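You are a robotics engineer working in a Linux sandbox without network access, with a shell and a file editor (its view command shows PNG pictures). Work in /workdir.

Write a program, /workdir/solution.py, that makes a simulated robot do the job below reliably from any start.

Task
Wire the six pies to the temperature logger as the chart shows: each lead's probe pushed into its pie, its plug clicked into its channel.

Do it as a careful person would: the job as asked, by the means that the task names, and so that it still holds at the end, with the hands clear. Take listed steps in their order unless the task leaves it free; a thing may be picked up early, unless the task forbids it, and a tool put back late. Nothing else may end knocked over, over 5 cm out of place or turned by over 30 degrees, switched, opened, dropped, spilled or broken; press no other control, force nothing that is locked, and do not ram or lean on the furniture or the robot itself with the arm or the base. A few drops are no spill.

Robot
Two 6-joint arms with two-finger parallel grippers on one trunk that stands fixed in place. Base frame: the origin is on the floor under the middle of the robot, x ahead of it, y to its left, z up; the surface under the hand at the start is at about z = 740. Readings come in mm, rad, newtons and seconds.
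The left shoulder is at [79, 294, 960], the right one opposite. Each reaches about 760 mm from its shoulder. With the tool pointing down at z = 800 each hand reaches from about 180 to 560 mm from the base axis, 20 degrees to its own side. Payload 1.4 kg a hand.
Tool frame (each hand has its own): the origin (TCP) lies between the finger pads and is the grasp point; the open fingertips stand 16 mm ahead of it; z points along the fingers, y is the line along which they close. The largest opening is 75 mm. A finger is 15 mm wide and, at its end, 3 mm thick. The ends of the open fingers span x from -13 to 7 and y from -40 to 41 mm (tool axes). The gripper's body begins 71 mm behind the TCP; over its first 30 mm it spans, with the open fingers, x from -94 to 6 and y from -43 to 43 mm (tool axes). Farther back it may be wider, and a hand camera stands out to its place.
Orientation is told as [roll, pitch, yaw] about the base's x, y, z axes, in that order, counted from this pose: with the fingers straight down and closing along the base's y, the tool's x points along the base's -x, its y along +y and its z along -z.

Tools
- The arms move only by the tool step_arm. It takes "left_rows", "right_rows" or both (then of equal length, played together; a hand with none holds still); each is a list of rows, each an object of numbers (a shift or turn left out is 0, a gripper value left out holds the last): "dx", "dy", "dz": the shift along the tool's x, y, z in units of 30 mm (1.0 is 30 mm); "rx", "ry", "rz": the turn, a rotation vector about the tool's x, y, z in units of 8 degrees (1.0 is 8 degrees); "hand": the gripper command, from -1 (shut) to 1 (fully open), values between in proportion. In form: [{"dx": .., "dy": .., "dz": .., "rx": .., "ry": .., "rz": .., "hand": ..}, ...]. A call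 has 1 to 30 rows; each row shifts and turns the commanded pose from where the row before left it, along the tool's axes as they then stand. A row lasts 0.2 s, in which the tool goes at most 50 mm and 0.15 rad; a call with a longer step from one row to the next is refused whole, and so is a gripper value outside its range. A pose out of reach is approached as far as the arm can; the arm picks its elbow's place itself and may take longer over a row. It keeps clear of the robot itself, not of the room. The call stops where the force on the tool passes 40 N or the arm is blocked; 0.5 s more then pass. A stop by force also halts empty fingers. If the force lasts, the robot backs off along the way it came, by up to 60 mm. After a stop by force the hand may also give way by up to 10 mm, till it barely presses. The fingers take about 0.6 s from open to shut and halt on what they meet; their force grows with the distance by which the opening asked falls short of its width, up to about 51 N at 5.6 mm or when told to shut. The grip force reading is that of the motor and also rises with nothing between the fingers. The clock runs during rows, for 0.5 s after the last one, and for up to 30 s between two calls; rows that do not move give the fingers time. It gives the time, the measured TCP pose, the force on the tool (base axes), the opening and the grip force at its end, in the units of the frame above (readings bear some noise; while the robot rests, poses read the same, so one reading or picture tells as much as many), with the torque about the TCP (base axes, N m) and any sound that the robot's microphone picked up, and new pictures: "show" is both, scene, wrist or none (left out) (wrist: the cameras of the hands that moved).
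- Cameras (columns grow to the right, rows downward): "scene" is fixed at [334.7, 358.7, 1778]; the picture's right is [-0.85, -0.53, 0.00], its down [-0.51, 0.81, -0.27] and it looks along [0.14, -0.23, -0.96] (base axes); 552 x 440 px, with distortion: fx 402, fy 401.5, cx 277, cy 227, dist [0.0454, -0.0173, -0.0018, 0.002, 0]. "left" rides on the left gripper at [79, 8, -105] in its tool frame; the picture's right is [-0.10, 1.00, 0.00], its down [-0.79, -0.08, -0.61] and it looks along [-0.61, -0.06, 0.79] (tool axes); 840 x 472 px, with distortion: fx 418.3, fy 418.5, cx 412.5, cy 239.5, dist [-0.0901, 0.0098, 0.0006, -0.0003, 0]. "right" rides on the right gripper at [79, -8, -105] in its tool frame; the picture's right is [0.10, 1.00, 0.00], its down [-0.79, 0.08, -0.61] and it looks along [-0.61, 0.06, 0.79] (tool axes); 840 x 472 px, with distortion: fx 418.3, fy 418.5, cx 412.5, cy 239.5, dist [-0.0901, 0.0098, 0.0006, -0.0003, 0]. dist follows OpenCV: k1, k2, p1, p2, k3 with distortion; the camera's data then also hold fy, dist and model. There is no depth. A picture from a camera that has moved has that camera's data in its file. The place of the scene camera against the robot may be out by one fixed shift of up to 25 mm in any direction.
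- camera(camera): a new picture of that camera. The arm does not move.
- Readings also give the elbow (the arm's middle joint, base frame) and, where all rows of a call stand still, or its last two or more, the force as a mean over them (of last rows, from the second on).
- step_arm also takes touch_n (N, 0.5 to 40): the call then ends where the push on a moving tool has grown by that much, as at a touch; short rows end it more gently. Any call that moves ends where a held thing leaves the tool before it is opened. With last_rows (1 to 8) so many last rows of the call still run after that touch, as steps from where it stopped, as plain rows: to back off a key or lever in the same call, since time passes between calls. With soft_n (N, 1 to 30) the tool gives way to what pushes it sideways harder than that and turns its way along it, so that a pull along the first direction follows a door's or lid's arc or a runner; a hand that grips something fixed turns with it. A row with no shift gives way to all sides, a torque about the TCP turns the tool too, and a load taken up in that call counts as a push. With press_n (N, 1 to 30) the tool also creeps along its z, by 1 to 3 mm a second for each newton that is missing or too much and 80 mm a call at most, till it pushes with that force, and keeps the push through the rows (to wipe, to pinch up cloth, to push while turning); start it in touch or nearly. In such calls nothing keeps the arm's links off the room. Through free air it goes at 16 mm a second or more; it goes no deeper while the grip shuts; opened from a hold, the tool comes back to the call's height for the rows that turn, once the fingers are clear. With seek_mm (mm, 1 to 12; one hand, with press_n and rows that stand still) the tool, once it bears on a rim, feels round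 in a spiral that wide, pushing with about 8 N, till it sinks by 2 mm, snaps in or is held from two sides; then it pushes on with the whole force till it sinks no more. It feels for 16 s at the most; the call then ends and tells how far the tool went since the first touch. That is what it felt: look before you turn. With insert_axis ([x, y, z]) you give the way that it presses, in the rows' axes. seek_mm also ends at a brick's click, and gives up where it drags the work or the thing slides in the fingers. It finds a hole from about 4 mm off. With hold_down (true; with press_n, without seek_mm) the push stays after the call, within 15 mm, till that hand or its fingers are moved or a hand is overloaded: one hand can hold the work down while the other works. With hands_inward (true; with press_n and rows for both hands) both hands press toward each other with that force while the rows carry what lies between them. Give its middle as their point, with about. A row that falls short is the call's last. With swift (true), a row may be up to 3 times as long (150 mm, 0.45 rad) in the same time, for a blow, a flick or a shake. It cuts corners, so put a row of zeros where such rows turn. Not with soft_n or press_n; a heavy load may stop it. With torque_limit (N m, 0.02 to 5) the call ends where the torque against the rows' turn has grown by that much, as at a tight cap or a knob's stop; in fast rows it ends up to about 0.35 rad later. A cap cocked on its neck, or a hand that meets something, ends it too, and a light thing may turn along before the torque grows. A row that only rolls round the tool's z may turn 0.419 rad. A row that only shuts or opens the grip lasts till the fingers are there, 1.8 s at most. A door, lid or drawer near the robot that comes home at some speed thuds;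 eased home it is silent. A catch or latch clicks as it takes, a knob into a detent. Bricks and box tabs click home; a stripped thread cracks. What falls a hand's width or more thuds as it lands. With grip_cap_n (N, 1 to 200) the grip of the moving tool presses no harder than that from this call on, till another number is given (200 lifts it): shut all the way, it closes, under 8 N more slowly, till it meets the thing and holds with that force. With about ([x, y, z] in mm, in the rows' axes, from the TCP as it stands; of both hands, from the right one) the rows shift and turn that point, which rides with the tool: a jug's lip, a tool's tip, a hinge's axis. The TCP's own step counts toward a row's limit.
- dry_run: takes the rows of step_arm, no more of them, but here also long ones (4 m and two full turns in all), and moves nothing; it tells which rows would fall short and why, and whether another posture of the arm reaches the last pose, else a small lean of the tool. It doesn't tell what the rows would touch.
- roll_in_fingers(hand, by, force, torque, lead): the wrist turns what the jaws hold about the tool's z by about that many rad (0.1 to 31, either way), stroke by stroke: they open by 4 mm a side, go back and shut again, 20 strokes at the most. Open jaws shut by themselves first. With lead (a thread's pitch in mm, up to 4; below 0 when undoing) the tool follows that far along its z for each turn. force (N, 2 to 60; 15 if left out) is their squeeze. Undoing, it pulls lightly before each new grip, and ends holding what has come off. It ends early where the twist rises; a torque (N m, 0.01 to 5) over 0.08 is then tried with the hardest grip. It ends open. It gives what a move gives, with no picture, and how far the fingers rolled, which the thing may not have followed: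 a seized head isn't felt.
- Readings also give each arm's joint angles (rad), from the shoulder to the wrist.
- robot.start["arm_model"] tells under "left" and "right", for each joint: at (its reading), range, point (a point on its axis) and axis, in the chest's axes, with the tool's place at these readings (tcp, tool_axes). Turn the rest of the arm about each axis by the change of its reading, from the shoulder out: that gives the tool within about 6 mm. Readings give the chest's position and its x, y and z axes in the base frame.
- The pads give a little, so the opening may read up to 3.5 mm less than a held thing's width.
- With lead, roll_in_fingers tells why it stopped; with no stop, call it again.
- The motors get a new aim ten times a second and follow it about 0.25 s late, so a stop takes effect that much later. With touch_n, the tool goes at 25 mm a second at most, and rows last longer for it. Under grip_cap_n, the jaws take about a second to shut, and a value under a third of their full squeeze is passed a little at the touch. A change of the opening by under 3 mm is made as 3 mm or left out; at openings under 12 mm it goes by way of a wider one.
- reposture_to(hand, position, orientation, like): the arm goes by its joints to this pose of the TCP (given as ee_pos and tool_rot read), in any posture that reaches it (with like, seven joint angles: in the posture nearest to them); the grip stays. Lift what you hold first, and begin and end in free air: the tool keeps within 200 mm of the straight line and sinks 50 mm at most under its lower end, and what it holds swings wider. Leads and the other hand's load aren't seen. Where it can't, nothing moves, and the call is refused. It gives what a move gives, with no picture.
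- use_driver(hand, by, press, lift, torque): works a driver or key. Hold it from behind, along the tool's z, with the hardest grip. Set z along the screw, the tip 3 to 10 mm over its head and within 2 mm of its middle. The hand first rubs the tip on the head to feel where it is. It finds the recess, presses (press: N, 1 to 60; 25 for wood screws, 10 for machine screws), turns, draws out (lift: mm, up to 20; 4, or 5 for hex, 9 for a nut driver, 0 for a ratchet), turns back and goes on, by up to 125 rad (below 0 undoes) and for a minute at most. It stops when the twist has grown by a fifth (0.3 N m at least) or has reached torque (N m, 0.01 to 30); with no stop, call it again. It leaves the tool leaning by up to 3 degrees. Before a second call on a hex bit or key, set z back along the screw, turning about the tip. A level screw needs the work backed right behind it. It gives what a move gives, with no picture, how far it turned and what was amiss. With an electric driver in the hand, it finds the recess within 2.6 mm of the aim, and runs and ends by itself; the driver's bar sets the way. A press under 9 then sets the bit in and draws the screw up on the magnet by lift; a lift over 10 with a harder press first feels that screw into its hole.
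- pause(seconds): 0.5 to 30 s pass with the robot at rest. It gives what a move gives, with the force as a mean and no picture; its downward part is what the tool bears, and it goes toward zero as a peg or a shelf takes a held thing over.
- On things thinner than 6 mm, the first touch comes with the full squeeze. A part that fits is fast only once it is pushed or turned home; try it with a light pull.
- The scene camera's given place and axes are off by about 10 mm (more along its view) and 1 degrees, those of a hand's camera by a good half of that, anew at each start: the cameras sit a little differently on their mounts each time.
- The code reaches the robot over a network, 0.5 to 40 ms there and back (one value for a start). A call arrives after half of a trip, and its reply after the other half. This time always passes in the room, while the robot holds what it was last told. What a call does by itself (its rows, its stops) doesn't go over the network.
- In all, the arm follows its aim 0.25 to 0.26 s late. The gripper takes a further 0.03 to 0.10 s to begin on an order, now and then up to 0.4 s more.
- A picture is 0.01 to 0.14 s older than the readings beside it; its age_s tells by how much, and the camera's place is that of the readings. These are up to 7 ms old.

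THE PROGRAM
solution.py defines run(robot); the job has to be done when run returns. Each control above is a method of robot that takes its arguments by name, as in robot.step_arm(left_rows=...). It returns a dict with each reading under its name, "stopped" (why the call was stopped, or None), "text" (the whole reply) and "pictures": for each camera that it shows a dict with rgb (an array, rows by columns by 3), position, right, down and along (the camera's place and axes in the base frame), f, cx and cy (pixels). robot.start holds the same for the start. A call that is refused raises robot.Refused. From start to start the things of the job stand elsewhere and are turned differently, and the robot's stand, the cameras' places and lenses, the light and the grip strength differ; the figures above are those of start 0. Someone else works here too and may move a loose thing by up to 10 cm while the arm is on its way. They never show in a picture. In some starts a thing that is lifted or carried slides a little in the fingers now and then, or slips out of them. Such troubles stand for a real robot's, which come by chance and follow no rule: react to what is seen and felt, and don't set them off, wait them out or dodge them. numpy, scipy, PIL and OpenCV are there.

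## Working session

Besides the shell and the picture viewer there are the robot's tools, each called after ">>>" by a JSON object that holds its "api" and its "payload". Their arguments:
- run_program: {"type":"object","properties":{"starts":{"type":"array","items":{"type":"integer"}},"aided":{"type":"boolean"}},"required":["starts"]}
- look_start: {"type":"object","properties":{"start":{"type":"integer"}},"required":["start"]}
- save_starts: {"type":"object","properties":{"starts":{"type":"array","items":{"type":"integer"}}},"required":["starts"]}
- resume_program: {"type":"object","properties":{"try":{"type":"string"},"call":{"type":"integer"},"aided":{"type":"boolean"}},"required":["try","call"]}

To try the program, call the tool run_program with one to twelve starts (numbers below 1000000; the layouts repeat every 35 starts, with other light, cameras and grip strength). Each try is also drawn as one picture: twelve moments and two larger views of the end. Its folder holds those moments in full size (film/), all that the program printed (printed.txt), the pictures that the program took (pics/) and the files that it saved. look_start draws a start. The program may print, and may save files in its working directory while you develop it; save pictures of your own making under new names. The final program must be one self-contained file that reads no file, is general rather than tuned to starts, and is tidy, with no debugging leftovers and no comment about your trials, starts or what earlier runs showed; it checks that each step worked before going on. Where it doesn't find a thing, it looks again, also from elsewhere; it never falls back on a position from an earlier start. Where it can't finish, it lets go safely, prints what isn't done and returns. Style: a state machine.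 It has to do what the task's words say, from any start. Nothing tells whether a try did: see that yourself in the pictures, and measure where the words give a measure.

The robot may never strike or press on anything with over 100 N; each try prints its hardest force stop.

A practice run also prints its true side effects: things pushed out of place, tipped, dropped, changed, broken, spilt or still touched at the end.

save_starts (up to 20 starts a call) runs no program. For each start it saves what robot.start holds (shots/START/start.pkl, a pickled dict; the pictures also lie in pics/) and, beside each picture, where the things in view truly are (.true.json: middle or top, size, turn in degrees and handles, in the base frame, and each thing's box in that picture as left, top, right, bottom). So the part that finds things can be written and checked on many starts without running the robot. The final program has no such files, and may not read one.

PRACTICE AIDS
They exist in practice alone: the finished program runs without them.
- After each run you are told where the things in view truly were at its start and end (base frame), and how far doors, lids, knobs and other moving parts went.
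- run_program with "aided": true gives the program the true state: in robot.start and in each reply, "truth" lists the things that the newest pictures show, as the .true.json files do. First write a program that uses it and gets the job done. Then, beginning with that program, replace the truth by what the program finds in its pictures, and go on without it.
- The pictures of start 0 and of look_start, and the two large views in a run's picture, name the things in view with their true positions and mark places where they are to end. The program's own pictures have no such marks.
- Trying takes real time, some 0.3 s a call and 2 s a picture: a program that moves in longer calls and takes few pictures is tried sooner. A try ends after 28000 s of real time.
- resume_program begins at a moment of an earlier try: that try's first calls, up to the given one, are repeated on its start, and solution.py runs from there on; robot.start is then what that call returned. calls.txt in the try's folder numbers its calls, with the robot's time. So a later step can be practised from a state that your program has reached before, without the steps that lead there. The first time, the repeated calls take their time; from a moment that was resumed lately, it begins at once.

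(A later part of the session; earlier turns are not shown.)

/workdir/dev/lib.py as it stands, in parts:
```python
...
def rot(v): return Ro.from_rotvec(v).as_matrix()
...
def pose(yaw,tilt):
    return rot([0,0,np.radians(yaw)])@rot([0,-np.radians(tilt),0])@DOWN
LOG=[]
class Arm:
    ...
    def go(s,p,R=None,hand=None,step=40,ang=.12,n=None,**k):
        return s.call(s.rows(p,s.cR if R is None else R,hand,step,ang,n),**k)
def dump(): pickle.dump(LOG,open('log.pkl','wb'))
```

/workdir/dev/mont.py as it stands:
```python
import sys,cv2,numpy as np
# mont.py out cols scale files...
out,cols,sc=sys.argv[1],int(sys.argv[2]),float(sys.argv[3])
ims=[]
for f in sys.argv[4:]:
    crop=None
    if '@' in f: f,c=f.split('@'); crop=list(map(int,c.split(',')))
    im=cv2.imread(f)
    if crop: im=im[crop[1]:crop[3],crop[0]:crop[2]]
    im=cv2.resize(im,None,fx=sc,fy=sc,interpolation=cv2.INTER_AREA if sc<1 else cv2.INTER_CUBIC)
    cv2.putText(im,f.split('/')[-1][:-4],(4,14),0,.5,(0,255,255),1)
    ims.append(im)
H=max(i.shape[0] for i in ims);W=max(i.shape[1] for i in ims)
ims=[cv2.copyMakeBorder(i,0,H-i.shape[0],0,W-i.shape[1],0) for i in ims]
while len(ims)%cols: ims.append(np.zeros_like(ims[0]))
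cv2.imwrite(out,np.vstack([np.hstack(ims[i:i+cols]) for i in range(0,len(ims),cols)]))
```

View /workdir/tmp/a.png

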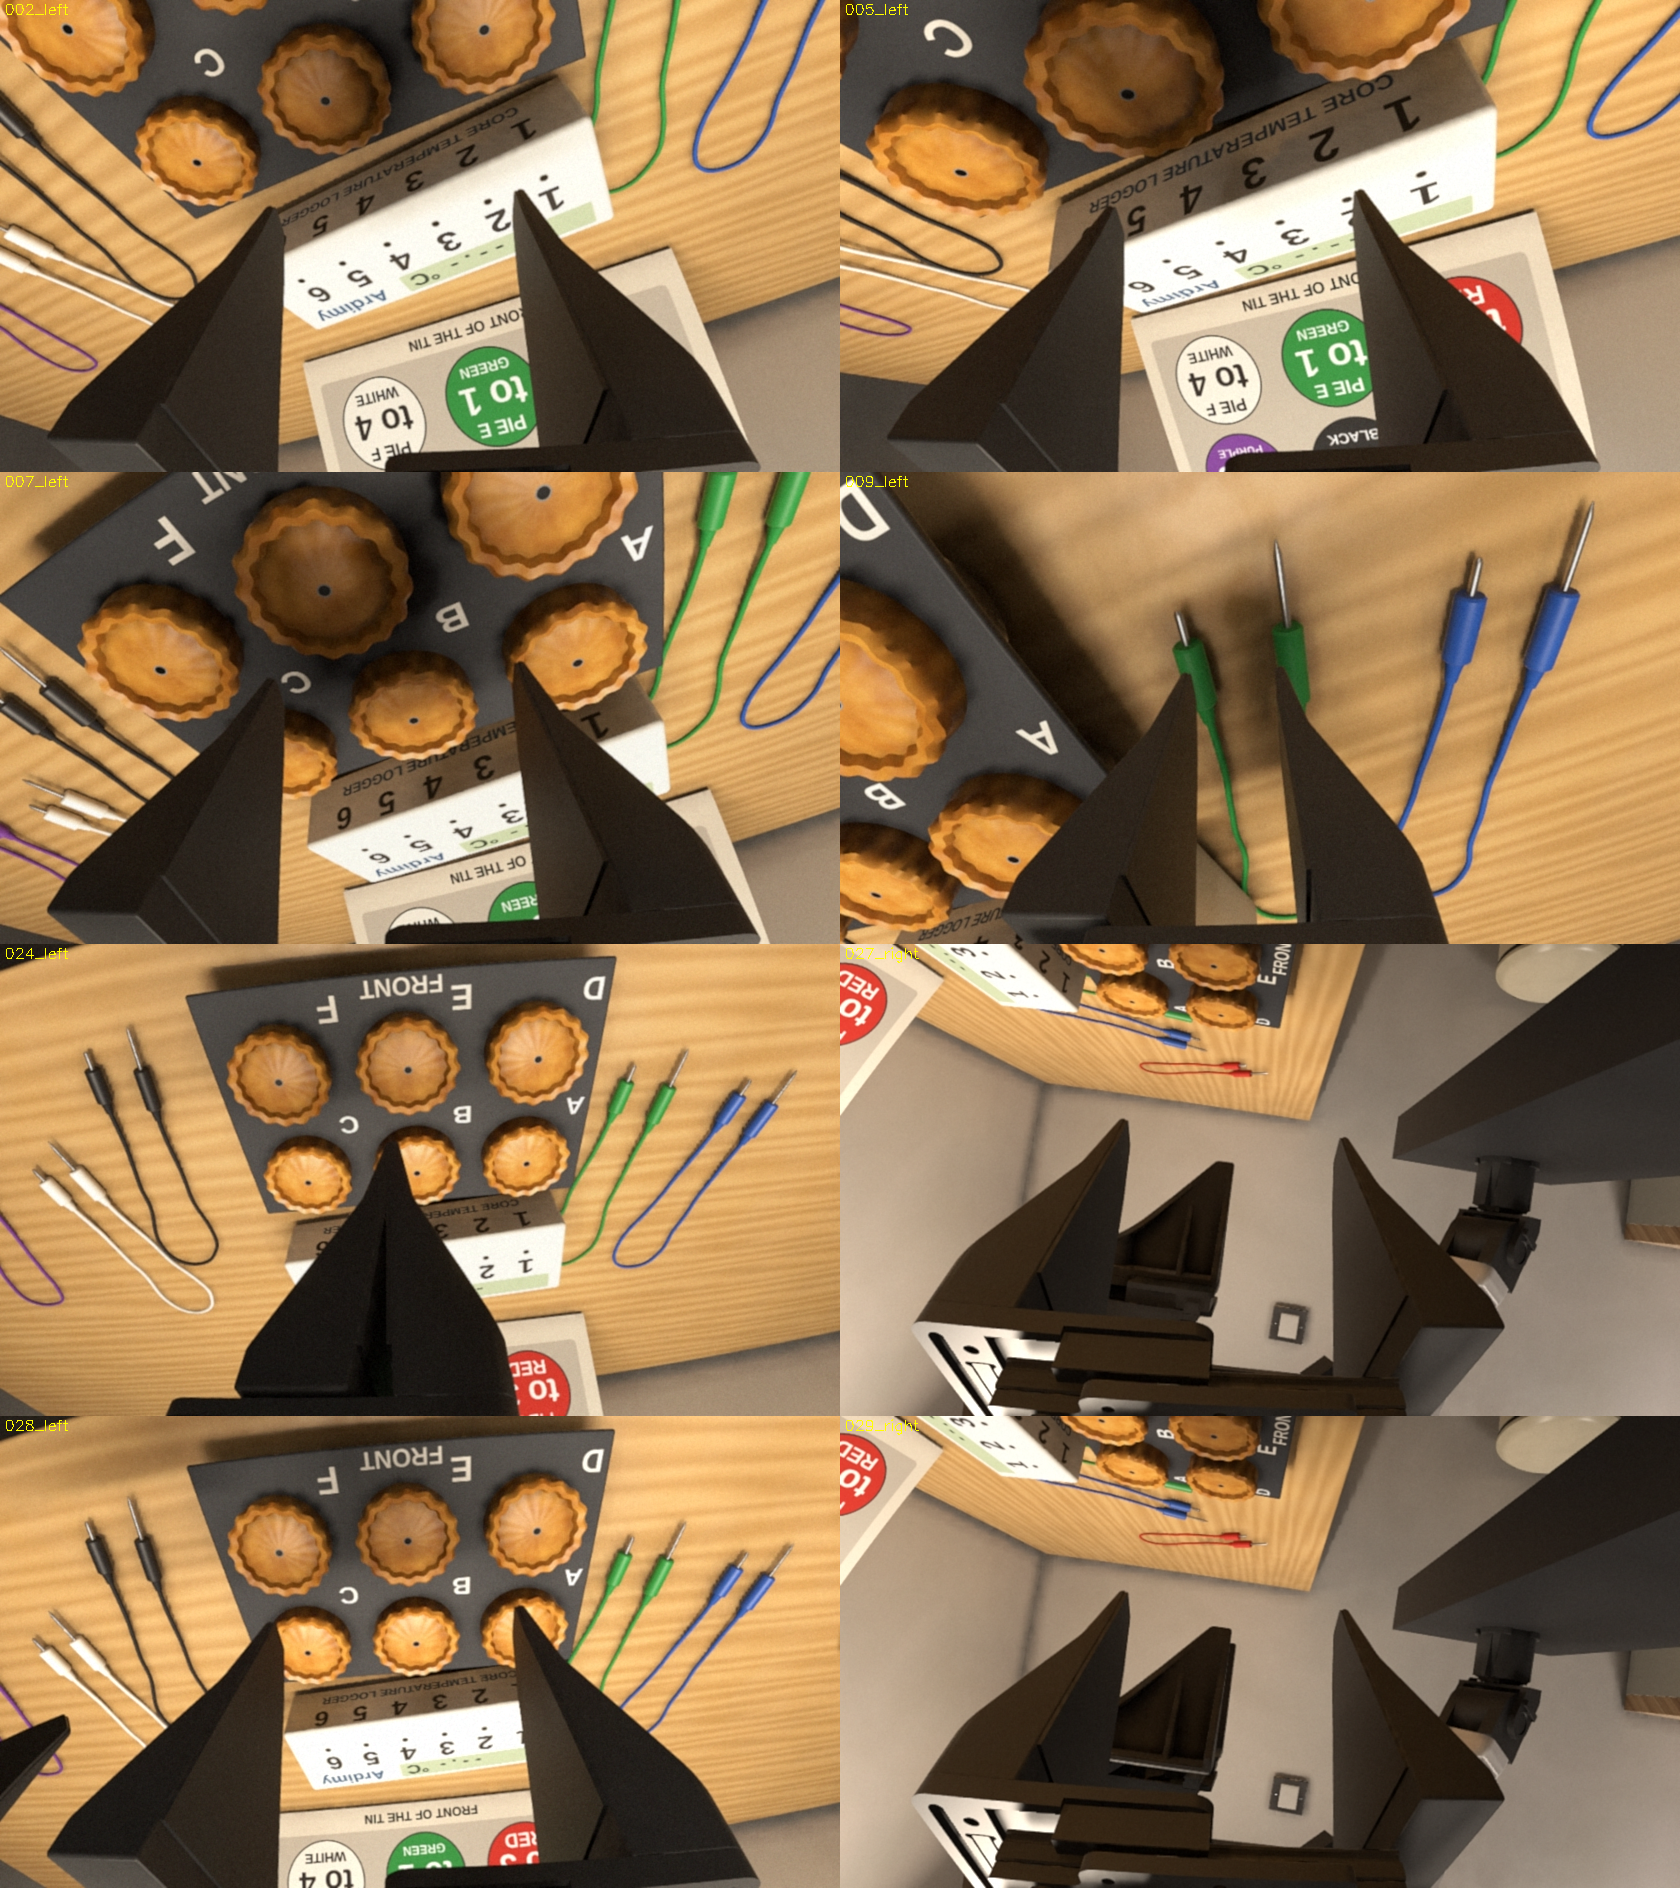

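```bash
cd /workdir; cat > dev/t2.py <<'EOF'
from lib import *
import cv2, json
from scipy.optimize import least_squares
np.set_printoptions(precision=1)
log=pickle.load(open('/workdir/runs/003_start0/log.pkl','rb'))
print([k for k in log[1]]); print(str(log[1]['truth'])[:600])
P='/workdir/runs/003_start0/pics/'
obs={'002_left':dict(A=(484,30),B=(325,101),C=(197,162),F=(68,29),c1=(544,178),c2=(488,201),c3=(436,224),c4=(387,245),c5=(342,264),c6=(300,284)),
'005_left':dict(B=(288,94),C=(121,173),c1=(581,175),c3=(443,219),c4=(385,238),c5=(335,255)),
'007_left':dict(D=(543,20),E=(324,119),F=(160,198),A=(577,191),B=(414,248),c4=(463,355),c5=(415,368),c6=(370,381)),
'024_left':dict(D=(538,115),E=(408,126),F=(279,139),A=(527,219),B=(417,229),C=(308,238),c1=(527,305),c2=(487,309),gp=(685,106),gl=(632,119),kp=(130,83),kl=(88,106),bp=(795,126),bl=(744,135),wp=(52,197),wl=(35,222)),
'028_left':dict(D=(537,115),E=(407,125),F=(279,137),A=(526,218),B=(416,228),C=(308,237),c2=(486,324),c3=(447,327),c4=(408,330),c5=(368,333),c6=(329,336),gp=(683,106),gl=(630,119),kp=(131,81),kl=(89,104),bp=(791,129),bl=(742,138),wp=(53,195),wl=(36,220)),
'000_left':dict(D=(355,138),E=(244,148),F=(138,160),A=(370,228),c1=(391,307),c2=(359,311),c3=(326,314),c4=(294,317),gp=(518,124),gl=(472,139),bp=(634,142),bl=(587,151),kp=(27,113),rp=(736,30),rl=(697,73)),
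'000_right':dict(F=(416,180),C=(395,251),c6=(368,317),c5=(403,318),c4=(437,320),c3=(471,321),kp=(302,103),kl=(260,106),wp=(184,157),wl=(151,173),rp=(792,211),bp=(708,259),gp=(652,230)),
}
tr={t['name']:t for t in json.load(open('/workdir/shots/0/pics/000_scene.true.json'))['things']}
fix={}
for c,n in dict(g='green',k='black',b='blue',w='white',r='red').items():
    for e,m in dict(p='probe',l='plug').items():
        t=tr[n+' '+m];a=np.radians(t['yaw']+90)
        fix[c+e]=np.array(t['centre'])-np.array([np.cos(a),np.sin(a),0])*t['size'][2]/2
def refine(g,p):
    x,y=p
    for _ in range(3):
        x0,y0=int(round(x)),int(round(y));w=g[y0-6:y0+7,x0-7:x0+8].astype(float)
        d=np.clip(np.percentile(w,60)*.8-w,0,None);yy,xx=np.mgrid[-6:7,-7:8]
        if d.sum()==0: return p
        x,y=x0+(d*xx).sum()/d.sum(),y0+(d*yy).sum()/d.sum()
    return (x,y) if np.hypot(x-p[0],y-p[1])<3 else p
cams={}
for k in obs:
    j=json.load(open(P+k+'.json'));g=cv2.imread(P+k+'.png')[:,:,2]
    cams[k]=(np.array(j['position']),np.array([j['right'],j['down'],j['along']]).T,j)
    obs[k]={n:(refine(g,p) if n not in fix else p) for n,p in obs[k].items()}
obs['024_left'].pop('c1');obs['024_left'].pop('c2')
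names=list('ABCDEF')+['c%d'%i for i in range(1,7)]
X0=[[460,170,785],[460,90,785],[460,10,785],[390,170,785],[390,90,785],[390,10,785]]+[[560,160-30*i,790] for i in range(6)]
def proj(X,c,R,j,f=1):
    K=np.array([[j['f']*f,0,j['cx']],[0,j['fy']*f,j['cy']],[0,0,1]])
    return cv2.projectPoints(((X-c)@R)[None],np.zeros(3),np.zeros(3),K,np.array(j['dist']))[0].ravel()
def res(x):
    X=dict(zip(names,x[:36].reshape(12,3)));X.update(fix);r=[]
    for i,k in enumerate(obs):
        c,R,j=cams[k];d=x[37+6*i:43+6*i]
        for n,p in obs[k].items(): r+=list((proj(X[n],c+d[:3],rot(np.radians(d[3:]))@R,j,1+x[36]/100)-p)*(.4 if n in fix else 1))
        r+=list(d/30)
    return np.array(r)
o=least_squares(res,np.r_[np.ravel(X0),np.zeros(1+6*len(obs))],loss='soft_l1',f_scale=.5)
print('rms',np.sqrt(np.mean(o.fun**2)),np.abs(o.fun).max(),'f%',o.x[36])
X=o.x[:36].reshape(12,3)
for n,x in zip(names,X):print(n,x)
for i,k in enumerate(obs):print(k,o.x[37+6*i:43+6*i])
d=lambda a,b:np.linalg.norm(X[a]-X[b])
print([round(d(*p),1) for p in [(0,1),(1,2),(3,4),(4,5),(0,3),(1,4),(2,5),(6,7),(7,8),(8,9),(9,10),(10,11)]])
EOF
cd dev; python3 t2.py
```

```text
['stopped', 'text', 't', 'left_ee_pos', 'left_tool_rot', 'left_force', 'left_ft_torque', 'left_width', 'left_gripper_force', 'left_joint angles', 'left_elbow', 'right_ee_pos', 'right_tool_rot', 'right_force', 'right_ft_torque', 'right_width', 'right_gripper_force', 'right_joint angles', 'right_elbow', "left joints allow a turn about the tool's z of", 'chest position', 'chest axes', 'truth', 'pictures']
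[{'name': 'red lead', 'centre': [533.0, 528.0, 743.0], 'corners': [[437.0, 504.0, 746.0], [448.0, 467.0, 746.0], [613.0, 542.0, 742.0], [604.0, 578.0, 742.0]], 'top_z': 746.0}, {'name': 'red probe', 'centre': [405.0, 489.0, 746.0], 'size': [12.0, 12.0, 76.0], 'yaw': -65.0, 'tilt': 90, 'foot_top_z': [740.0, 752.0]}, {'name': 'red plug', 'centre': [426.0, 457.0, 746.0], 'size': [12.0, 12.0, 52.0], 'yaw': -65.0, 'tilt': 90, 'foot_top_z': [740.0, 752.0]}, {'name': 'blue lead', 'centre': [609.0, 323.0, 743.0], 'corners': [[507.0, 344.0, 746.0], [681.0, 280.0, 742.0], [692.0, 314.0, 742.0], [527.0, 
rms 1.2529342585041296 8.108170574583255 f% 1.2796357342868772
A [479.2 163.9 787.6]
B [472.7  78.6 786.8]
C [466.9  -6.6 784.9]
D [396.6 171.8 784.4]
E [388.8  86.3 784.7]
F [381.3   0.4 784.8]
c1 [573.9 164.9 802.2]
c2 [587.2 127.4 791. ]
c3 [577.5  93.  798.2]
c4 [579.4  57.1 796.3]
c5 [582.3  17.9 793. ]
c6 [586.7 -24.3 790.2]
002_left [-0.2 -5.1 -1.4  5.5 -2.9 -1.5]
005_left [  1.6   2.9 -10.    4.7  -5.1  -1.2]
007_left [ 8.7  9.8 -9.3  2.4 -1.6 -3.5]
024_left [-0.7  8.6 -7.8  2.  -2.3 -3.6]
028_left [ 2.3  8.9 -5.6  2.  -1.4 -3.4]
000_left [-15.8  26.7 -16.7   0.4  -4.5  -4. ]
000_right [-34.4  -6.7  -3.6   3.   -5.7   3.4]
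[np.float64(85.5), np.float64(85.5), np.float64(85.9), np.float64(86.2), np.float64(83.1), np.float64(84.3), np.float64(85.8), np.float64(41.3), np.float64(36.5), np.float64(36.0), np.float64(39.5), np.float64(42.5)]
```

```bash
cd /workdir
cat > solution.py <<'EOF'
import sys,os,time
sys.path.insert(0,'/workdir/dev')
from lib import *
def run(robot):
    LOG.append(robot.start)
    T={t['name']:t for t in robot.start['truth']}
    yc=(T['green plug']['centre'][1]+T['black probe']['centre'][1])/2
    L=Arm(robot,'left');R=Arm(robot,'right')
    rng=np.random.default_rng(1)
    t0=time.time()
    for A,B,sg in ((L,R,1),(R,L,-1)):
        B.go([280,-sg*330,990],pose(0,0),say=False)
        for (x,y,z,yaw,tilt,roll,h) in [(330,0,980,0,0,0,1),(330,0,980,0,0,0,-1),(400,0,930,0,-5,0,-1),(400,40,900,-20,10,0,-1),(330,120,950,-50,10,0,-1),(400,130,900,-70,20,0,-1),
             (380,20,900,-30,30,0,-1),(330,40,920,-30,30,0,-1),(430,-30,900,-40,20,0,-1),(330,-60,950,20,0,0,-1),(300,0,900,0,0,0,-1),(270,100,900,-20,0,0,-1),(380,150,950,0,0,-30,-1),(400,200,900,-80,0,0,-1),(400,170,830,-80,0,0,-.3),(330,60,960,-10,-10,0,0.3),(330,0,980,0,0,0,-1)]:
            A.go([x,yc+sg*y,z],rot([np.radians(roll*sg),0,0])@pose(sg*yaw,tilt),hand=h,show='wrist')
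    dump()
    print('total',time.time()-t0,time.ctime())
EOF
```

```text
(no output)
```

>>> {"api": "run_program", "payload": {"starts": [0,1,2,3], "aided": true}}

```text
start 0: the program ran to its end; ended at 59 s after 36 calls; force stops 0; side effects: none; picture: runs/004_start0/film.png
truly, at the start (base frame, mm): red lead middle [533.0, 528.0, 743.0]; red probe middle [405.0, 489.0, 746.0], turned -65.0 degrees; red plug middle [426.0, 457.0, 746.0], turned -65.0 degrees; blue lead middle [609.0, 323.0, 743.0]; blue probe middle [493.0, 390.0, 746.0], turned -112.0 degrees; blue plug middle [485.0, 353.0, 746.0], turned -112.0 degrees; green lead middle [584.0, 233.0, 743.0]; green probe middle [461.0, 288.0, 746.0], turned -106.0 degrees; green plug middle [457.0, 250.0, 746.0], turned -106.0 degrees; black lead middle [498.0, -160.0, 743.0]; black probe middle [372.0, -112.0, 746.0], turned -103.0 degrees; black plug middle [370.0, -151.0, 746.0], turned -103.0 degrees; white lead middle [580.0, -225.0, 743.0]; white probe middle [445.0, -223.0, 746.0], turned -83.0 degrees; white plug middle [456.0, -260.0, 746.0], turned -83.0 degrees; purple lead middle [537.0, -385.0, 743.0]
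truly, at the end (base frame, mm): red lead middle [533.0, 528.0, 743.0]; red probe middle [405.0, 489.0, 746.0], turned -65.0 degrees; red plug middle [426.0, 457.0, 746.0], turned -65.0 degrees; blue lead middle [609.0, 323.0, 743.0]; blue probe middle [493.0, 390.0, 746.0], turned -112.0 degrees; blue plug middle [485.0, 353.0, 746.0], turned -112.0 degrees; green lead middle [584.0, 233.0, 743.0]; green probe middle [461.0, 288.0, 746.0], turned -106.0 degrees; green plug middle [457.0, 250.0, 746.0], turned -106.0 degrees; black lead middle [498.0, -160.0, 743.0]; black probe middle [372.0, -112.0, 746.0], turned -103.0 degrees; black plug middle [370.0, -151.0, 746.0], turned -103.0 degrees; white lead middle [580.0, -225.0, 743.0]; white probe middle [445.0, -223.0, 746.0], turned -83.0 degrees; white plug middle [456.0, -260.0, 746.0], turned -83.0 degrees; purple lead middle [537.0, -385.0, 743.0]
4 0.41 0.3 ] F [ 4.  -1.  -0.1] w 0.0 
left rows 2 real 1.9 t 25.0 p [401.2 239.9 831.6] err [1.2 0.9 1.6] [-0.12 -0.31 -0.1 ] F [2.8 0.1 0.1] w 25.9 
left rows 11 real 3.5 t 27.8 p [330.8 130.9 959.1] err [ 0.8  1.9 -0.9] [-0.08 -0.42 -0.2 ] F [ 1.8 -1.5  1.2] w 49.0 
left rows 3 real 2.1 t 29.1 p [329.4  70.4 978.4] err [-0.6  1.4 -1.6] [ 0.11  0.69 -0.  ] F [ 1.  -0.4  0.7] w 0.0 
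right rows 11 real 2.9 t 33.6 p [322.2  -4.  984. ] err [ -7.8 -73.    4. ] [ 0.52 -0.23  0.17] F [-1.8 -2.2 -0.6] w 74.9 
right rows 1 real 1.9 t 35.0 p [322.2  -3.  982.9] err [ -7.8 -72.    2.9] [ 0.4  -0.23  0.17] F [0.6 0.2 0.8] w 0.0 
right rows 3 real 1.9 t 35.9 p [348.8  -4.6 958.9] err [-51.2 -73.6  28.9] [ 0.4  -3.17 -0.02] F [-6.2 -4.1 -3.9] w 0.0 
right rows 4 real 2.6 t 37.2 p [351.4 -43.6 926.4] err [-48.6 -72.6  26.4] [ 0.57 -2.75 -0.37] F [3.2 2.7 0.6] w 0.0 
right rows 5 real 2.5 t 38.8 p [ 280.4 -121.4  970.7] err [-49.6 -70.4  20.7] [ 0.48 -3.32  0.03] F [3.8 3.6 2.1] w 0.0 
right rows 4 real 2.4 t 40.1 p [ 351.2 -133.   926.5] err [-48.8 -72.   26.5] [ 0.42 -3.61 -0.02] F [2.4 0.8 1.9] w 0.0 
right rows 6 real 3.1 t 41.9 p [330.1 -25.6 924.1] err [-49.9 -74.6  24.1] [ 0.39 -2.99  0.17] F [-1.1 -1.2 -0.7] w 0.0 
right rows 2 real 1.8 t 42.8 p [281.8 -41.8 942.3] err [-48.2 -70.8  22.3] [ 0.72 -3.26  0.19] F [ 3.1  3.  -0.1] w 0.0 
right rows 4 real 2.5 t 44.2 p [379.6  24.8 930.2] err [-50.4 -74.2  30.2] [ 0.73 -3.58 -0.3 ] F [-5.1 -4.4 -1.7] w 0.0 
right rows 10 real 3.6 t 46.7 p [278.8  54.2 972.2] err [-51.2 -74.8  22.2] [ 0.34 -3.42  0.04] F [ 0.  -1.5  0.2] w 0.0 
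right rows 3 real 2.4 t 47.9 p [248.6  -4.9 919. ] err [-51.4 -73.9  19. ] [ 0.23 -3.09  0.01] F [3.3 4.1 1.9] w 0.0 
right rows 3 real 2.1 t 49.0 p [ 221.3 -102.6  917.2] err [-48.7 -71.6  17.2] [ 0.34 -3.29 -0.31] F [1.8 2.8 0.9] w 0.0 
right rows 6 real 3.0 t 50.7 p [ 328.1 -155.8  975.2] err [-51.9 -74.8  25.2] [ 0.08 -3.38 -0.11] F [-5.1 -0.6 -1.7] w 0.0 
right rows 13 real 4.4 t 53.9 p [ 350.  -203.4  923.6] err [-50.  -72.4  23.6] [ 0.42 -2.81 -0.44] F [2.4 1.1 0.8] w 0.0 
right rows 2 real 1.8 t 54.8 p [ 356.  -171.   856.9] err [-44.  -70.   26.9] [ 0.94 -3.3   0.17] F [-1.1 -1.4  1.5] w 25.9 
right rows 11 real 3.5 t 57.6 p [278.4 -66.2 983. ] err [-51.6 -75.2  23. ] [ 0.49 -3.78 -0.18] F [-3.9 -3.7 -2.1] w 49.0 
right rows 3 real 2.2 t 58.7 p [ 277.1   -5.7 1003.8] err [-52.9 -74.7  23.8] [ 0.91 -3.21 -0.2 ] F [-3.  -4.  -1.7] w 0.0 
total 87.84758162498474 Sun Jan  3 00:36:20 2027

start 1: the program ran to its end; ended at 59 s after 36 calls; force stops 0; side effects: none; picture: runs/004_start1/film.png
truly, at the start (base frame, mm): red lead middle [410.0, 470.0, 743.0]; red probe middle [275.0, 465.0, 746.0], turned -80.0 degrees; red plug middle [288.0, 429.0, 746.0], turned -80.0 degrees; blue lead middle [503.0, 339.0, 744.0]; blue probe middle [375.0, 387.0, 746.0], turned -102.0 degrees; blue plug middle [378.0, 345.0, 746.0], turned -106.0 degrees; green lead middle [436.0, 317.0, 743.0]; green probe middle [303.0, 304.0, 746.0], turned -76.0 degrees; green plug middle [317.0, 269.0, 746.0], turned -76.0 degrees; black lead middle [473.0, -164.0, 743.0]; black probe middle [342.0, -135.0, 746.0], turned -94.0 degrees; black plug middle [345.0, -173.0, 746.0], turned -94.0 degrees; white lead middle [365.0, -208.0, 743.0]; white probe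 middle [238.0, -164.0, 746.0], turned -101.0 degrees; white plug middle [237.0, -203.0, 746.0], turned -101.0 degrees; purple lead middle [431.0, -257.0, 744.0]
truly, at the end (base frame, mm): red lead middle [410.0, 470.0, 743.0]; red probe middle [275.0, 465.0, 746.0], turned -80.0 degrees; red plug middle [288.0, 429.0, 746.0], turned -80.0 degrees; blue lead middle [503.0, 339.0, 744.0]; blue probe middle [375.0, 387.0, 746.0], turned -102.0 degrees; blue plug middle [378.0, 345.0, 746.0], turned -106.0 degrees; green lead middle [436.0, 317.0, 743.0]; green probe middle [303.0, 304.0, 746.0], turned -76.0 degrees; green plug middle [317.0, 269.0, 746.0], turned -76.0 degrees; black lead middle [473.0, -164.0, 743.0]; black probe middle [342.0, -135.0, 746.0], turned -94.0 degrees; black plug middle [345.0, -173.0, 746.0], turned -94.0 degrees; white lead middle [365.0, -208.0, 743.0]; white probe middle [238.0, -164.0, 746.0], turned -101.0 degrees; white plug middle [237.0, -203.0, 746.0], turned -101.0 degrees; purple lead middle [431.0, -257.0, 744.0]
0.06 0.94 0.59] F [-0.2  0.  -1.5] w 0.0 
left rows 2 real 2.6 t 25.7 p [400.2 236.7 832.7] err [ 0.2 -0.3  2.7] [-0.09 -0.13 -0.1 ] F [-0.5 -0.5  0.3] w 25.9 
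left rows 11 real 3.3 t 28.4 p [330.1 129.  958.4] err [ 0.1  2.  -1.6] [ 0.13 -0.23  0.06] F [ 0.1  0.2 -2.5] w 49.0 
left rows 3 real 1.7 t 29.6 p [327.9  68.3 977. ] err [-2.1  1.3 -3. ] [ 0.34  0.8  -0.  ] F [-0.7  2.6 -2.6] w 0.0 
right rows 11 real 4.0 t 34.1 p [321.7  -0.  980.9] err [ -8.3 -67.    0.9] [ 0.17 -0.29  0.12] F [-3.1 -3.9 -2.4] w 74.9 
right rows 1 real 1.9 t 35.2 p [321.5   0.5 980.6] err [ -8.5 -66.5   0.6] [ 0.29 -0.29  0.12] F [ 0.6 -0.3  1.3] w 0.0 
right rows 3 real 1.7 t 36.1 p [341.8  -0.9 963. ] err [-58.2 -67.9  33. ] [ 0.11 -3.68 -0.12] F [-0.5  0.6 -0.2] w 0.0 
right rows 4 real 2.2 t 37.6 p [344.6 -39.8 931.3] err [-55.4 -66.8  31.3] [ 0.5 -3.2 -0.3] F [4.4 4.4 0.8] w 0.0 
right rows 5 real 2.8 t 39.1 p [ 272.  -118.5  976.7] err [-58.  -65.5  26.7] [ 0.37 -4.05 -0.62] F [3.6 2.7 1.5] w 0.0 
right rows 4 real 2.2 t 40.4 p [ 343.6 -129.   934.2] err [-56.4 -66.   34.2] [ 0.51 -4.04 -0.23] F [0.7 1.6 2. ] w 0.0 
right rows 6 real 2.8 t 42.2 p [323.1 -21.2 930. ] err [-56.9 -68.2  30. ] [ 0.12 -3.55  0.23] F [-0.8 -1.4 -0.5] w 0.0 
right rows 2 real 1.8 t 43.1 p [275.4 -37.7 947.9] err [-54.6 -64.7  27.9] [ 0.73 -3.72  0.33] F [2.2 2.3 1.2] w 0.0 
right rows 4 real 2.1 t 44.4 p [372.6  30.6 935.2] err [-57.4 -66.4  35.2] [ 0.44 -3.98 -0.27] F [-4.9 -4.8 -2.1] w 0.0 
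right rows 10 real 3.8 t 47.0 p [272.4  59.3 976.9] err [-57.6 -67.7  26.9] [ 0.51 -3.78 -0.06] F [4. 5. 2.] w 0.0 
right rows 3 real 2.4 t 48.1 p [243.7   1.2 926.3] err [-56.3 -65.8  26.3] [ 0.39 -3.73 -0.27] F [2.9 4.6 1.3] w 0.0 
right rows 3 real 1.9 t 49.2 p [214.6 -98.8 923. ] err [-55.4 -65.8  23. ] [ 0.17 -3.66 -0.04] F [1.6 3.  0.7] w 0.0 
right rows 6 real 3.3 t 51.0 p [ 320.  -150.7  979.4] err [-60.  -67.7  29.4] [ 0.42 -3.9  -0.04] F [-4.8  1.1 -1.8] w 0.0 
right rows 13 real 4.6 t 54.2 p [ 342.7 -198.9  930.1] err [-57.3 -65.9  30.1] [ 0.66 -3.15 -0.45] F [ 2.   0.  -0.5] w 0.0 
right rows 2 real 1.8 t 55.1 p [ 348.3 -167.7  863.7] err [-51.7 -64.7  33.7] [ 0.88 -3.64  0.17] F [ 0.1 -0.8  0.9] w 25.9 
right rows 11 real 3.8 t 57.8 p [270.7 -61.3 986.4] err [-59.3 -68.3  26.4] [ 0.16 -3.9  -0.13] F [-4.5 -4.9 -3.4] w 49.0 
right rows 3 real 2.1 t 59.0 p [ 268.5   -0.2 1008.7] err [-61.5 -67.2  28.7] [ 0.92 -3.27  0.03] F [-2.7 -4.  -2.6] w 0.0 
total 90.20964622497559 Sun Jan  3 00:36:21 2027

start 2: the program ran to its end; ended at 59 s after 36 calls; force stops 0; side effects: none; picture: runs/004_start2/film.png
truly, at the start (base frame, mm): red lead middle [527.0, 357.0, 744.0]; red probe middle [400.0, 395.0, 746.0], turned -97.0 degrees; red plug middle [398.0, 360.0, 746.0], turned -98.0 degrees; blue lead middle [461.0, 359.0, 743.0]; blue probe middle [343.0, 296.0, 746.0], turned -54.0 degrees; blue plug middle [370.0, 269.0, 746.0], turned -54.0 degrees; green lead middle [406.0, 145.0, 743.0]; green probe middle [290.0, 212.0, 746.0], turned -112.0 degrees; green plug middle [281.0, 175.0, 746.0], turned -112.0 degrees; black lead middle [411.0, -266.0, 743.0]; black probe middle [282.0, -230.0, 746.0], turned -97.0 degrees;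 black plug middle [283.0, -269.0, 746.0], turned -97.0 degrees; white lead middle [420.0, -354.0, 743.0]; white probe middle [289.0, -326.0, 746.0], turned -94.0 degrees; white plug middle [292.0, -364.0, 746.0], turned -94.0 degrees; purple lead middle [522.0, -450.0, 743.0]
truly, at the end (base frame, mm): red lead middle [527.0, 357.0, 744.0]; red probe middle [400.0, 395.0, 746.0], turned -97.0 degrees; red plug middle [398.0, 360.0, 746.0], turned -98.0 degrees; blue lead middle [461.0, 359.0, 743.0]; blue probe middle [343.0, 296.0, 746.0], turned -54.0 degrees; blue plug middle [370.0, 269.0, 746.0], turned -54.0 degrees; green lead middle [406.0, 145.0, 743.0]; green probe middle [290.0, 212.0, 746.0], turned -112.0 degrees; green plug middle [281.0, 175.0, 746.0], turned -112.0 degrees; black lead middle [411.0, -266.0, 743.0]; black probe middle [282.0, -230.0, 746.0], turned -97.0 degrees; black plug middle [283.0, -269.0, 746.0], turned -97.0 degrees; white lead middle [420.0, -354.0, 743.0]; white probe middle [289.0, -326.0, 746.0], turned -94.0 degrees; white plug middle [292.0, -364.0, 746.0], turned -94.0 degrees; purple lead middle [522.0, -450.0, 743.0]
] F [ 2.8 -1.6  0.4] w 0.0 
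left rows 2 real 1.9 t 24.7 p [346.2 170.8 871. ] err [-53.8  28.3  41. ] [-0.62 -4.36  0.35] F [0.7 0.4 2.1] w 26.0 
left rows 11 real 4.3 t 27.4 p [266.5  63.6 992.3] err [-63.5  31.1  32.3] [-0.31 -4.75  0.13] F [-4.8  4.3 -2.7] w 49.1 
left rows 3 real 2.1 t 28.6 p [ 265.     2.5 1014.1] err [-65.   30.   34.1] [-0.67 -4.07  0.38] F [ 3.5 -4.5  3.2] w 0.0 
right rows 8 real 3.5 t 33.3 p [328.5 -27.6 980.4] err [-1.5 -0.1  0.4] [ 0.17 -0.11  0.23] F [-4.9 -4.8 -3.1] w 75.0 
right rows 1 real 2.1 t 34.5 p [328.9 -27.4 980. ] err [-1.1  0.1  0. ] [0.17 0.   0.23] F [-0.2  0.2  0.2] w 0.0 
right rows 3 real 2.0 t 35.6 p [375.5 -28.2 946.5] err [-24.5  -0.7  16.5] [ 0.29 -2.59 -0.02] F [-2.9 -0.7 -1. ] w 0.0 
right rows 4 real 2.2 t 37.0 p [374.8 -66.9 912. ] err [-25.2   0.6  12. ] [ 0.28 -1.27 -0.21] F [4.3 3.9 0.6] w 0.0 
right rows 5 real 2.5 t 38.6 p [ 306.  -147.3  961.2] err [-24.    0.2  11.2] [ 0.24 -2.25 -0.05] F [3.3 1.8 0.5] w 0.0 
right rows 4 real 2.3 t 40.0 p [ 374.9 -157.1  915.4] err [-25.1   0.4  15.4] [-0.13 -2.06 -0.03] F [-4.1 -0.9 -1.9] w 0.0 
right rows 6 real 3.1 t 41.7 p [354.3 -48.6 913.9] err [-25.7  -1.1  13.9] [-0.06 -1.46  0.36] F [-2.7 -2.1 -1.2] w 0.0 
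right rows 2 real 1.9 t 42.7 p [307.3 -66.6 932.2] err [-22.7   0.9  12.2] [ 0.26 -1.8   0.3 ] F [ 1.7  1.6 -0.4] w 0.0 
right rows 4 real 2.2 t 44.1 p [403.6   3.4 917.4] err [-26.4   0.9  17.4] [ 0.36 -2.17 -0.04] F [-5.7 -4.1 -1.5] w 0.0 
right rows 10 real 4.2 t 46.6 p [304.2  30.9 961.7] err [-25.8  -1.6  11.7] [ 0.06 -1.85  0.24] F [-1.5 -2.9 -2. ] w 0.0 
right rows 3 real 2.0 t 47.8 p [275.8 -28.1 910.6] err [-24.2  -0.6  10.6] [-0.12 -1.89 -0.12] F [-1.5 -1.   0.2] w 0.0 
right rows 3 real 2.7 t 49.1 p [ 245.2 -126.6  910.9] err [-24.8   0.9  10.9] [-0.05 -1.85  0.22] F [-1.9 -1.8 -0.1] w 0.0 
right rows 6 real 3.2 t 50.8 p [ 353.2 -178.   965. ] err [-26.8  -0.5  15. ] [ 0.08 -2.18 -0.11] F [-4.2  0.4 -1.2] w 0.0 
right rows 13 real 4.4 t 54.0 p [ 375.2 -228.2  912.9] err [-24.8  -0.7  12.9] [ 0.28 -1.68 -0.31] F [3.2 0.5 0.3] w 0.0 
right rows 2 real 1.7 t 55.0 p [ 378.1 -197.5  847.4] err [-21.9   0.   17.4] [ 0.56 -2.13  0.08] F [-0.3 -0.4  0.9] w 26.0 
right rows 11 real 4.1 t 57.7 p [306.1 -89.2 972.7] err [-23.9  -1.7  12.7] [ 0.32 -2.48  0.1 ] F [2.8 1.9 1.1] w 49.1 
right rows 3 real 2.0 t 58.9 p [302.5 -29.6 991.4] err [-27.5  -2.1  11.4] [ 0.29 -1.49  0.  ] F [-1.2 -1.6 -1.6] w 0.0 
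total 91.58349418640137 Sun Jan  3 00:36:24 2027

start 3: the program ran to its end; ended at 58 s after 36 calls; force stops 0; side effects: none; picture: runs/004_start3/film.png
truly, at the start (base frame, mm): red lead middle [463.0, 359.0, 743.0]; red probe middle [332.0, 412.0, 746.0], turned -104.0 degrees; red plug middle [342.0, 370.0, 746.0], turned -108.0 degrees; blue lead middle [519.0, 331.0, 744.0]; blue probe middle [382.0, 302.0, 746.0], turned -75.0 degrees; blue plug middle [423.0, 250.0, 746.0], turned -63.0 degrees; green lead middle [434.0, 129.0, 743.0]; green probe middle [308.0, 166.0, 746.0], turned -104.0 degrees; green plug middle [305.0, 128.0, 746.0], turned -104.0 degrees; black lead middle [551.0, -160.0, 743.0]; black probe middle [426.0, -209.0, 746.0], turned -60.0 degrees; black plug middle [451.0, -239.0, 746.0], turned -60.0 degrees; white lead middle [404.0, -294.0, 743.0]; white probe middle [270.0, -289.0, 746.0], turned -84.0 degrees; white plug middle [280.0, -326.0, 746.0], turned -84.0 degrees; purple lead middle [438.0, -464.0, 743.0]
truly, at the end (base frame, mm): red lead middle [463.0, 359.0, 743.0]; red probe middle [332.0, 412.0, 746.0], turned -104.0 degrees; red plug middle [342.0, 370.0, 746.0], turned -108.0 degrees; blue lead middle [519.0, 331.0, 744.0]; blue probe middle [382.0, 302.0, 746.0], turned -75.0 degrees; blue plug middle [423.0, 250.0, 746.0], turned -63.0 degrees; green lead middle [434.0, 129.0, 743.0]; green probe middle [308.0, 166.0, 746.0], turned -104.0 degrees; green plug middle [305.0, 128.0, 746.0], turned -104.0 degrees; black lead middle [551.0, -160.0, 743.0]; black probe middle [426.0, -209.0, 746.0], turned -60.0 degrees; black plug middle [451.0, -239.0, 746.0], turned -60.0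 degrees; white lead middle [404.0, -294.0, 743.0]; white probe middle [270.0, -289.0, 746.0], turned -84.0 degrees; white plug middle [280.0, -326.0, 746.0], turned -84.0 degrees; purple lead middle [438.0, -464.0, 743.0]
] F [ 3.6 -2.3  1.7] w 0.0 
left rows 2 real 1.6 t 24.2 p [351.9 162.8 860.6] err [-48.1  33.3  30.6] [-1.03 -4.02  0.24] F [-0.7  2.3  1.6] w 25.9 
left rows 11 real 3.6 t 26.9 p [273.7  57.6 985.4] err [-56.3  38.1  25.4] [-0.47 -4.31  0.05] F [-2.2  1.7 -1.7] w 49.0 
left rows 3 real 1.8 t 28.1 p [ 270.7   -2.3 1005.9] err [-59.3  38.2  25.9] [-0.9  -3.33  0.37] F [-2.9  3.8 -3.2] w 0.0 
right rows 8 real 3.7 t 32.7 p [328.9 -41.  980.7] err [-1.1 -0.5  0.7] [ 0.57 -0.23  0.12] F [-4.8 -4.  -3.6] w 75.0 
right rows 1 real 2.1 t 33.9 p [329.8 -41.  980.7] err [-0.2 -0.5  0.7] [ 0.23 -0.11  0.17] F [2.  0.8 0.6] w 0.0 
right rows 3 real 2.3 t 35.0 p [385.1 -40.7 942. ] err [-14.9  -0.2  12. ] [ 0.   -2.02  0.11] F [-2.8 -1.9 -1. ] w 0.0 
right rows 4 real 2.2 t 36.4 p [383.5 -80.1 909. ] err [-16.5   0.4   9. ] [-0.   -0.82 -0.23] F [3.8 3.2 1.1] w 0.0 
right rows 5 real 2.5 t 37.9 p [ 314.1 -160.5  958.1] err [-15.9   0.    8.1] [-0.14 -1.28 -0.18] F [ 0.   0.8 -0.9] w 0.0 
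right rows 4 real 2.6 t 39.2 p [ 381.7 -171.5  908.6] err [-18.3  -1.    8.6] [-0.49 -1.02  0.18] F [-3.8 -0.7 -0.2] w 0.0 
right rows 6 real 3.2 t 41.0 p [363.1 -61.6 910.8] err [-16.9  -1.1  10.8] [ 0.18 -1.18  0.33] F [1.6 0.2 0.2] w 0.0 
right rows 2 real 2.0 t 41.9 p [315.4 -79.4 929.5] err [-14.6   1.1   9.5] [ 0.41 -1.38  0.39] F [1.3 0.1 0.1] w 0.0 
right rows 4 real 2.3 t 43.2 p [414.6 -10.4 912.8] err [-15.4   0.1  12.8] [ 0.11 -1.7  -0.05] F [-5.3 -3.6 -2.4] w 0.0 
right rows 10 real 4.0 t 45.8 p [314.8  18.7 956.2] err [-15.2  -0.8   6.2] [ 0.04 -1.41  0.18] F [1.8 2.  1.9] w 0.0 
right rows 3 real 1.9 t 46.9 p [284.4 -41.3 906.6] err [-15.6  -0.8   6.6] [-0.29 -1.43  0.11] F [1.7 1.4 0.8] w 0.0 
right rows 3 real 2.1 t 48.0 p [ 253.1 -141.4  906.5] err [-16.9  -0.9   6.5] [-0.44 -1.14 -0.01] F [ 2.4  2.4 -0.2] w 0.0 
right rows 6 real 3.0 t 49.8 p [ 362.7 -190.8  960.1] err [-17.3  -0.3  10.1] [-0.09 -1.89 -0.  ] F [-5.6  1.5 -0.8] w 0.0 
right rows 13 real 4.4 t 53.0 p [ 382.9 -241.6  908.9] err [-17.1  -1.1   8.9] [ 0.11 -1.01 -0.3 ] F [-3.7 -0.4 -1.2] w 0.0 
right rows 2 real 1.9 t 54.0 p [ 385.6 -208.8  842.2] err [-14.4   1.7  12.2] [ 0.33 -1.45  0.21] F [-0.8 -1.4  2. ] w 25.9 
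right rows 11 real 3.6 t 56.7 p [ 313.3 -102.5  969.3] err [-16.7  -2.    9.3] [ 0.17 -1.92  0.11] F [2.1 0.7 0. ] w 49.0 
right rows 3 real 2.0 t 57.8 p [310.1 -42.9 987.6] err [-19.9  -2.4   7.6] [ 0.   -0.52  0.  ] F [-4.1 -3.3 -1.5] w 0.0 
total 89.75504517555237 Sun Jan  3 00:36:20 2027
```

```bash
cd /workdir
cat > dev/vis0.py <<'EOF'
import numpy as np, cv2
from scipy.spatial.transform import Rotation as Ro
from scipy.optimize import least_squares
def rot(v): return Ro.from_rotvec(v).as_matrix()
def rv(R): return Ro.from_matrix(R).as_rotvec()
class View:
    def __init__(s,pic):
        s.rgb=pic['rgb'];s.f=np.array([pic['f'],pic['fy']]);s.c=np.array([pic['cx'],pic['cy']]);s.dist=np.array(pic['dist'])
        s.pos=np.array(pic['position'],float);u,_,v=np.linalg.svd(np.array([pic['right'],pic['down'],pic['along']]).T);s.R=u@v
    def pix(s,P):
        z=np.maximum(P[...,2],1e-3);x=P[...,0]/z;y=P[...,1]/z;r2=np.minimum(x*x+y*y,2.5)
        k1,k2,p1,p2,k3=s.dist;g=1+r2*(k1+r2*(k2+r2*k3))
        return np.stack([x*g+2*p1*x*y+p2*(r2+2*x*x),y*g+p1*(r2+2*y*y)+2*p2*x*y],-1)*s.f+s.c
    def project(s,X): return s.pix((np.asarray(X,float)-s.pos)@s.R)
    def ray(s,uv):
        K=np.array([[s.f[0],0,s.c[0]],[0,s.f[1],s.c[1]],[0,0,1]])
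        n=cv2.undistortPoints(np.array(uv,float).reshape(-1,1,2),K,s.dist).reshape(-1,2)
        return np.c_[n,np.ones(len(n))].reshape(np.shape(uv)[:-1]+(3,))
    def onplane(s,uv,z):
        d=s.ray(uv)@s.R.T
        return s.pos+d*((z-s.pos[2])/d[...,2])[...,None]
    def sample(s,X,img=None):
        uv=s.project(X).astype(np.float32);img=s.rgb if img is None else img
        ok=(uv[...,0]>0)&(uv[...,0]<img.shape[1]-1)&(uv[...,1]>0)&(uv[...,1]<img.shape[0]-1)
        return cv2.remap(img,uv[...,0],uv[...,1],cv2.INTER_LINEAR),ok
def grid(x0,x1,y0,y1,z,res):
    x,y=np.meshgrid(np.arange(x0,x1,res),np.arange(y0,y1,res),indexing='ij')
    return np.stack([x,y,np.full_like(x,z,dtype=float)],-1)
def disc(r0,r1):
    n=int(r1)+1;y,x=np.mgrid[-n:n+1,-n:n+1];r=np.hypot(x,y);k=((r>=r0)&(r<=r1)).astype(np.float32);return k/k.sum()
def pies(v):
    G=grid(120,640,-330,330,788,2.5);im,ok=v.sample(G);im=im.astype(np.float32)+4
    red=((im[...,0]-im[...,2])/(im[...,0]+im[...,2]));lum=im[...,0]
    O=((red>.3)&(lum>55)&(im[...,1]>.38*im[...,0])&ok).astype(np.float32);D=((red<.25)&ok).astype(np.float32)
    S=np.max([cv2.filter2D(O,-1,disc(0,10.5*k))*cv2.filter2D(D,-1,disc(15*k,18*k)) for k in (.85,1,1.15)],0)
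    pk=np.argwhere((S==cv2.dilate(S,np.ones((15,15))))&(S>.55))
    return G[pk[:,0],pk[:,1]],S[pk[:,0],pk[:,1]],im
EOF
cat > dev/t3.py <<'EOF'
from vis0 import *
import pickle
ims=[]
for st in range(4):
    log=pickle.load(open(f'/workdir/runs/004_start{st}/log.pkl','rb'))
    for i in [3,4,9,22]:
        for h,p in log[i]['pictures'].items():
            v=View(p);P,S,im=pies(v)
            a=v.rgb[:,:,::-1].copy()
            for q in v.project(P): cv2.circle(a,tuple(map(int,q)),12,(255,0,0),2)
            ims.append(cv2.resize(a,None,fx=.55,fy=.55,interpolation=cv2.INTER_AREA))
cv2.imwrite('/workdir/tmp/a.png',np.vstack([np.hstack(ims[i:i+4]) for i in range(0,16,4)]))
EOF
cd dev; python3 t3.py
```

```text
(no output)
```

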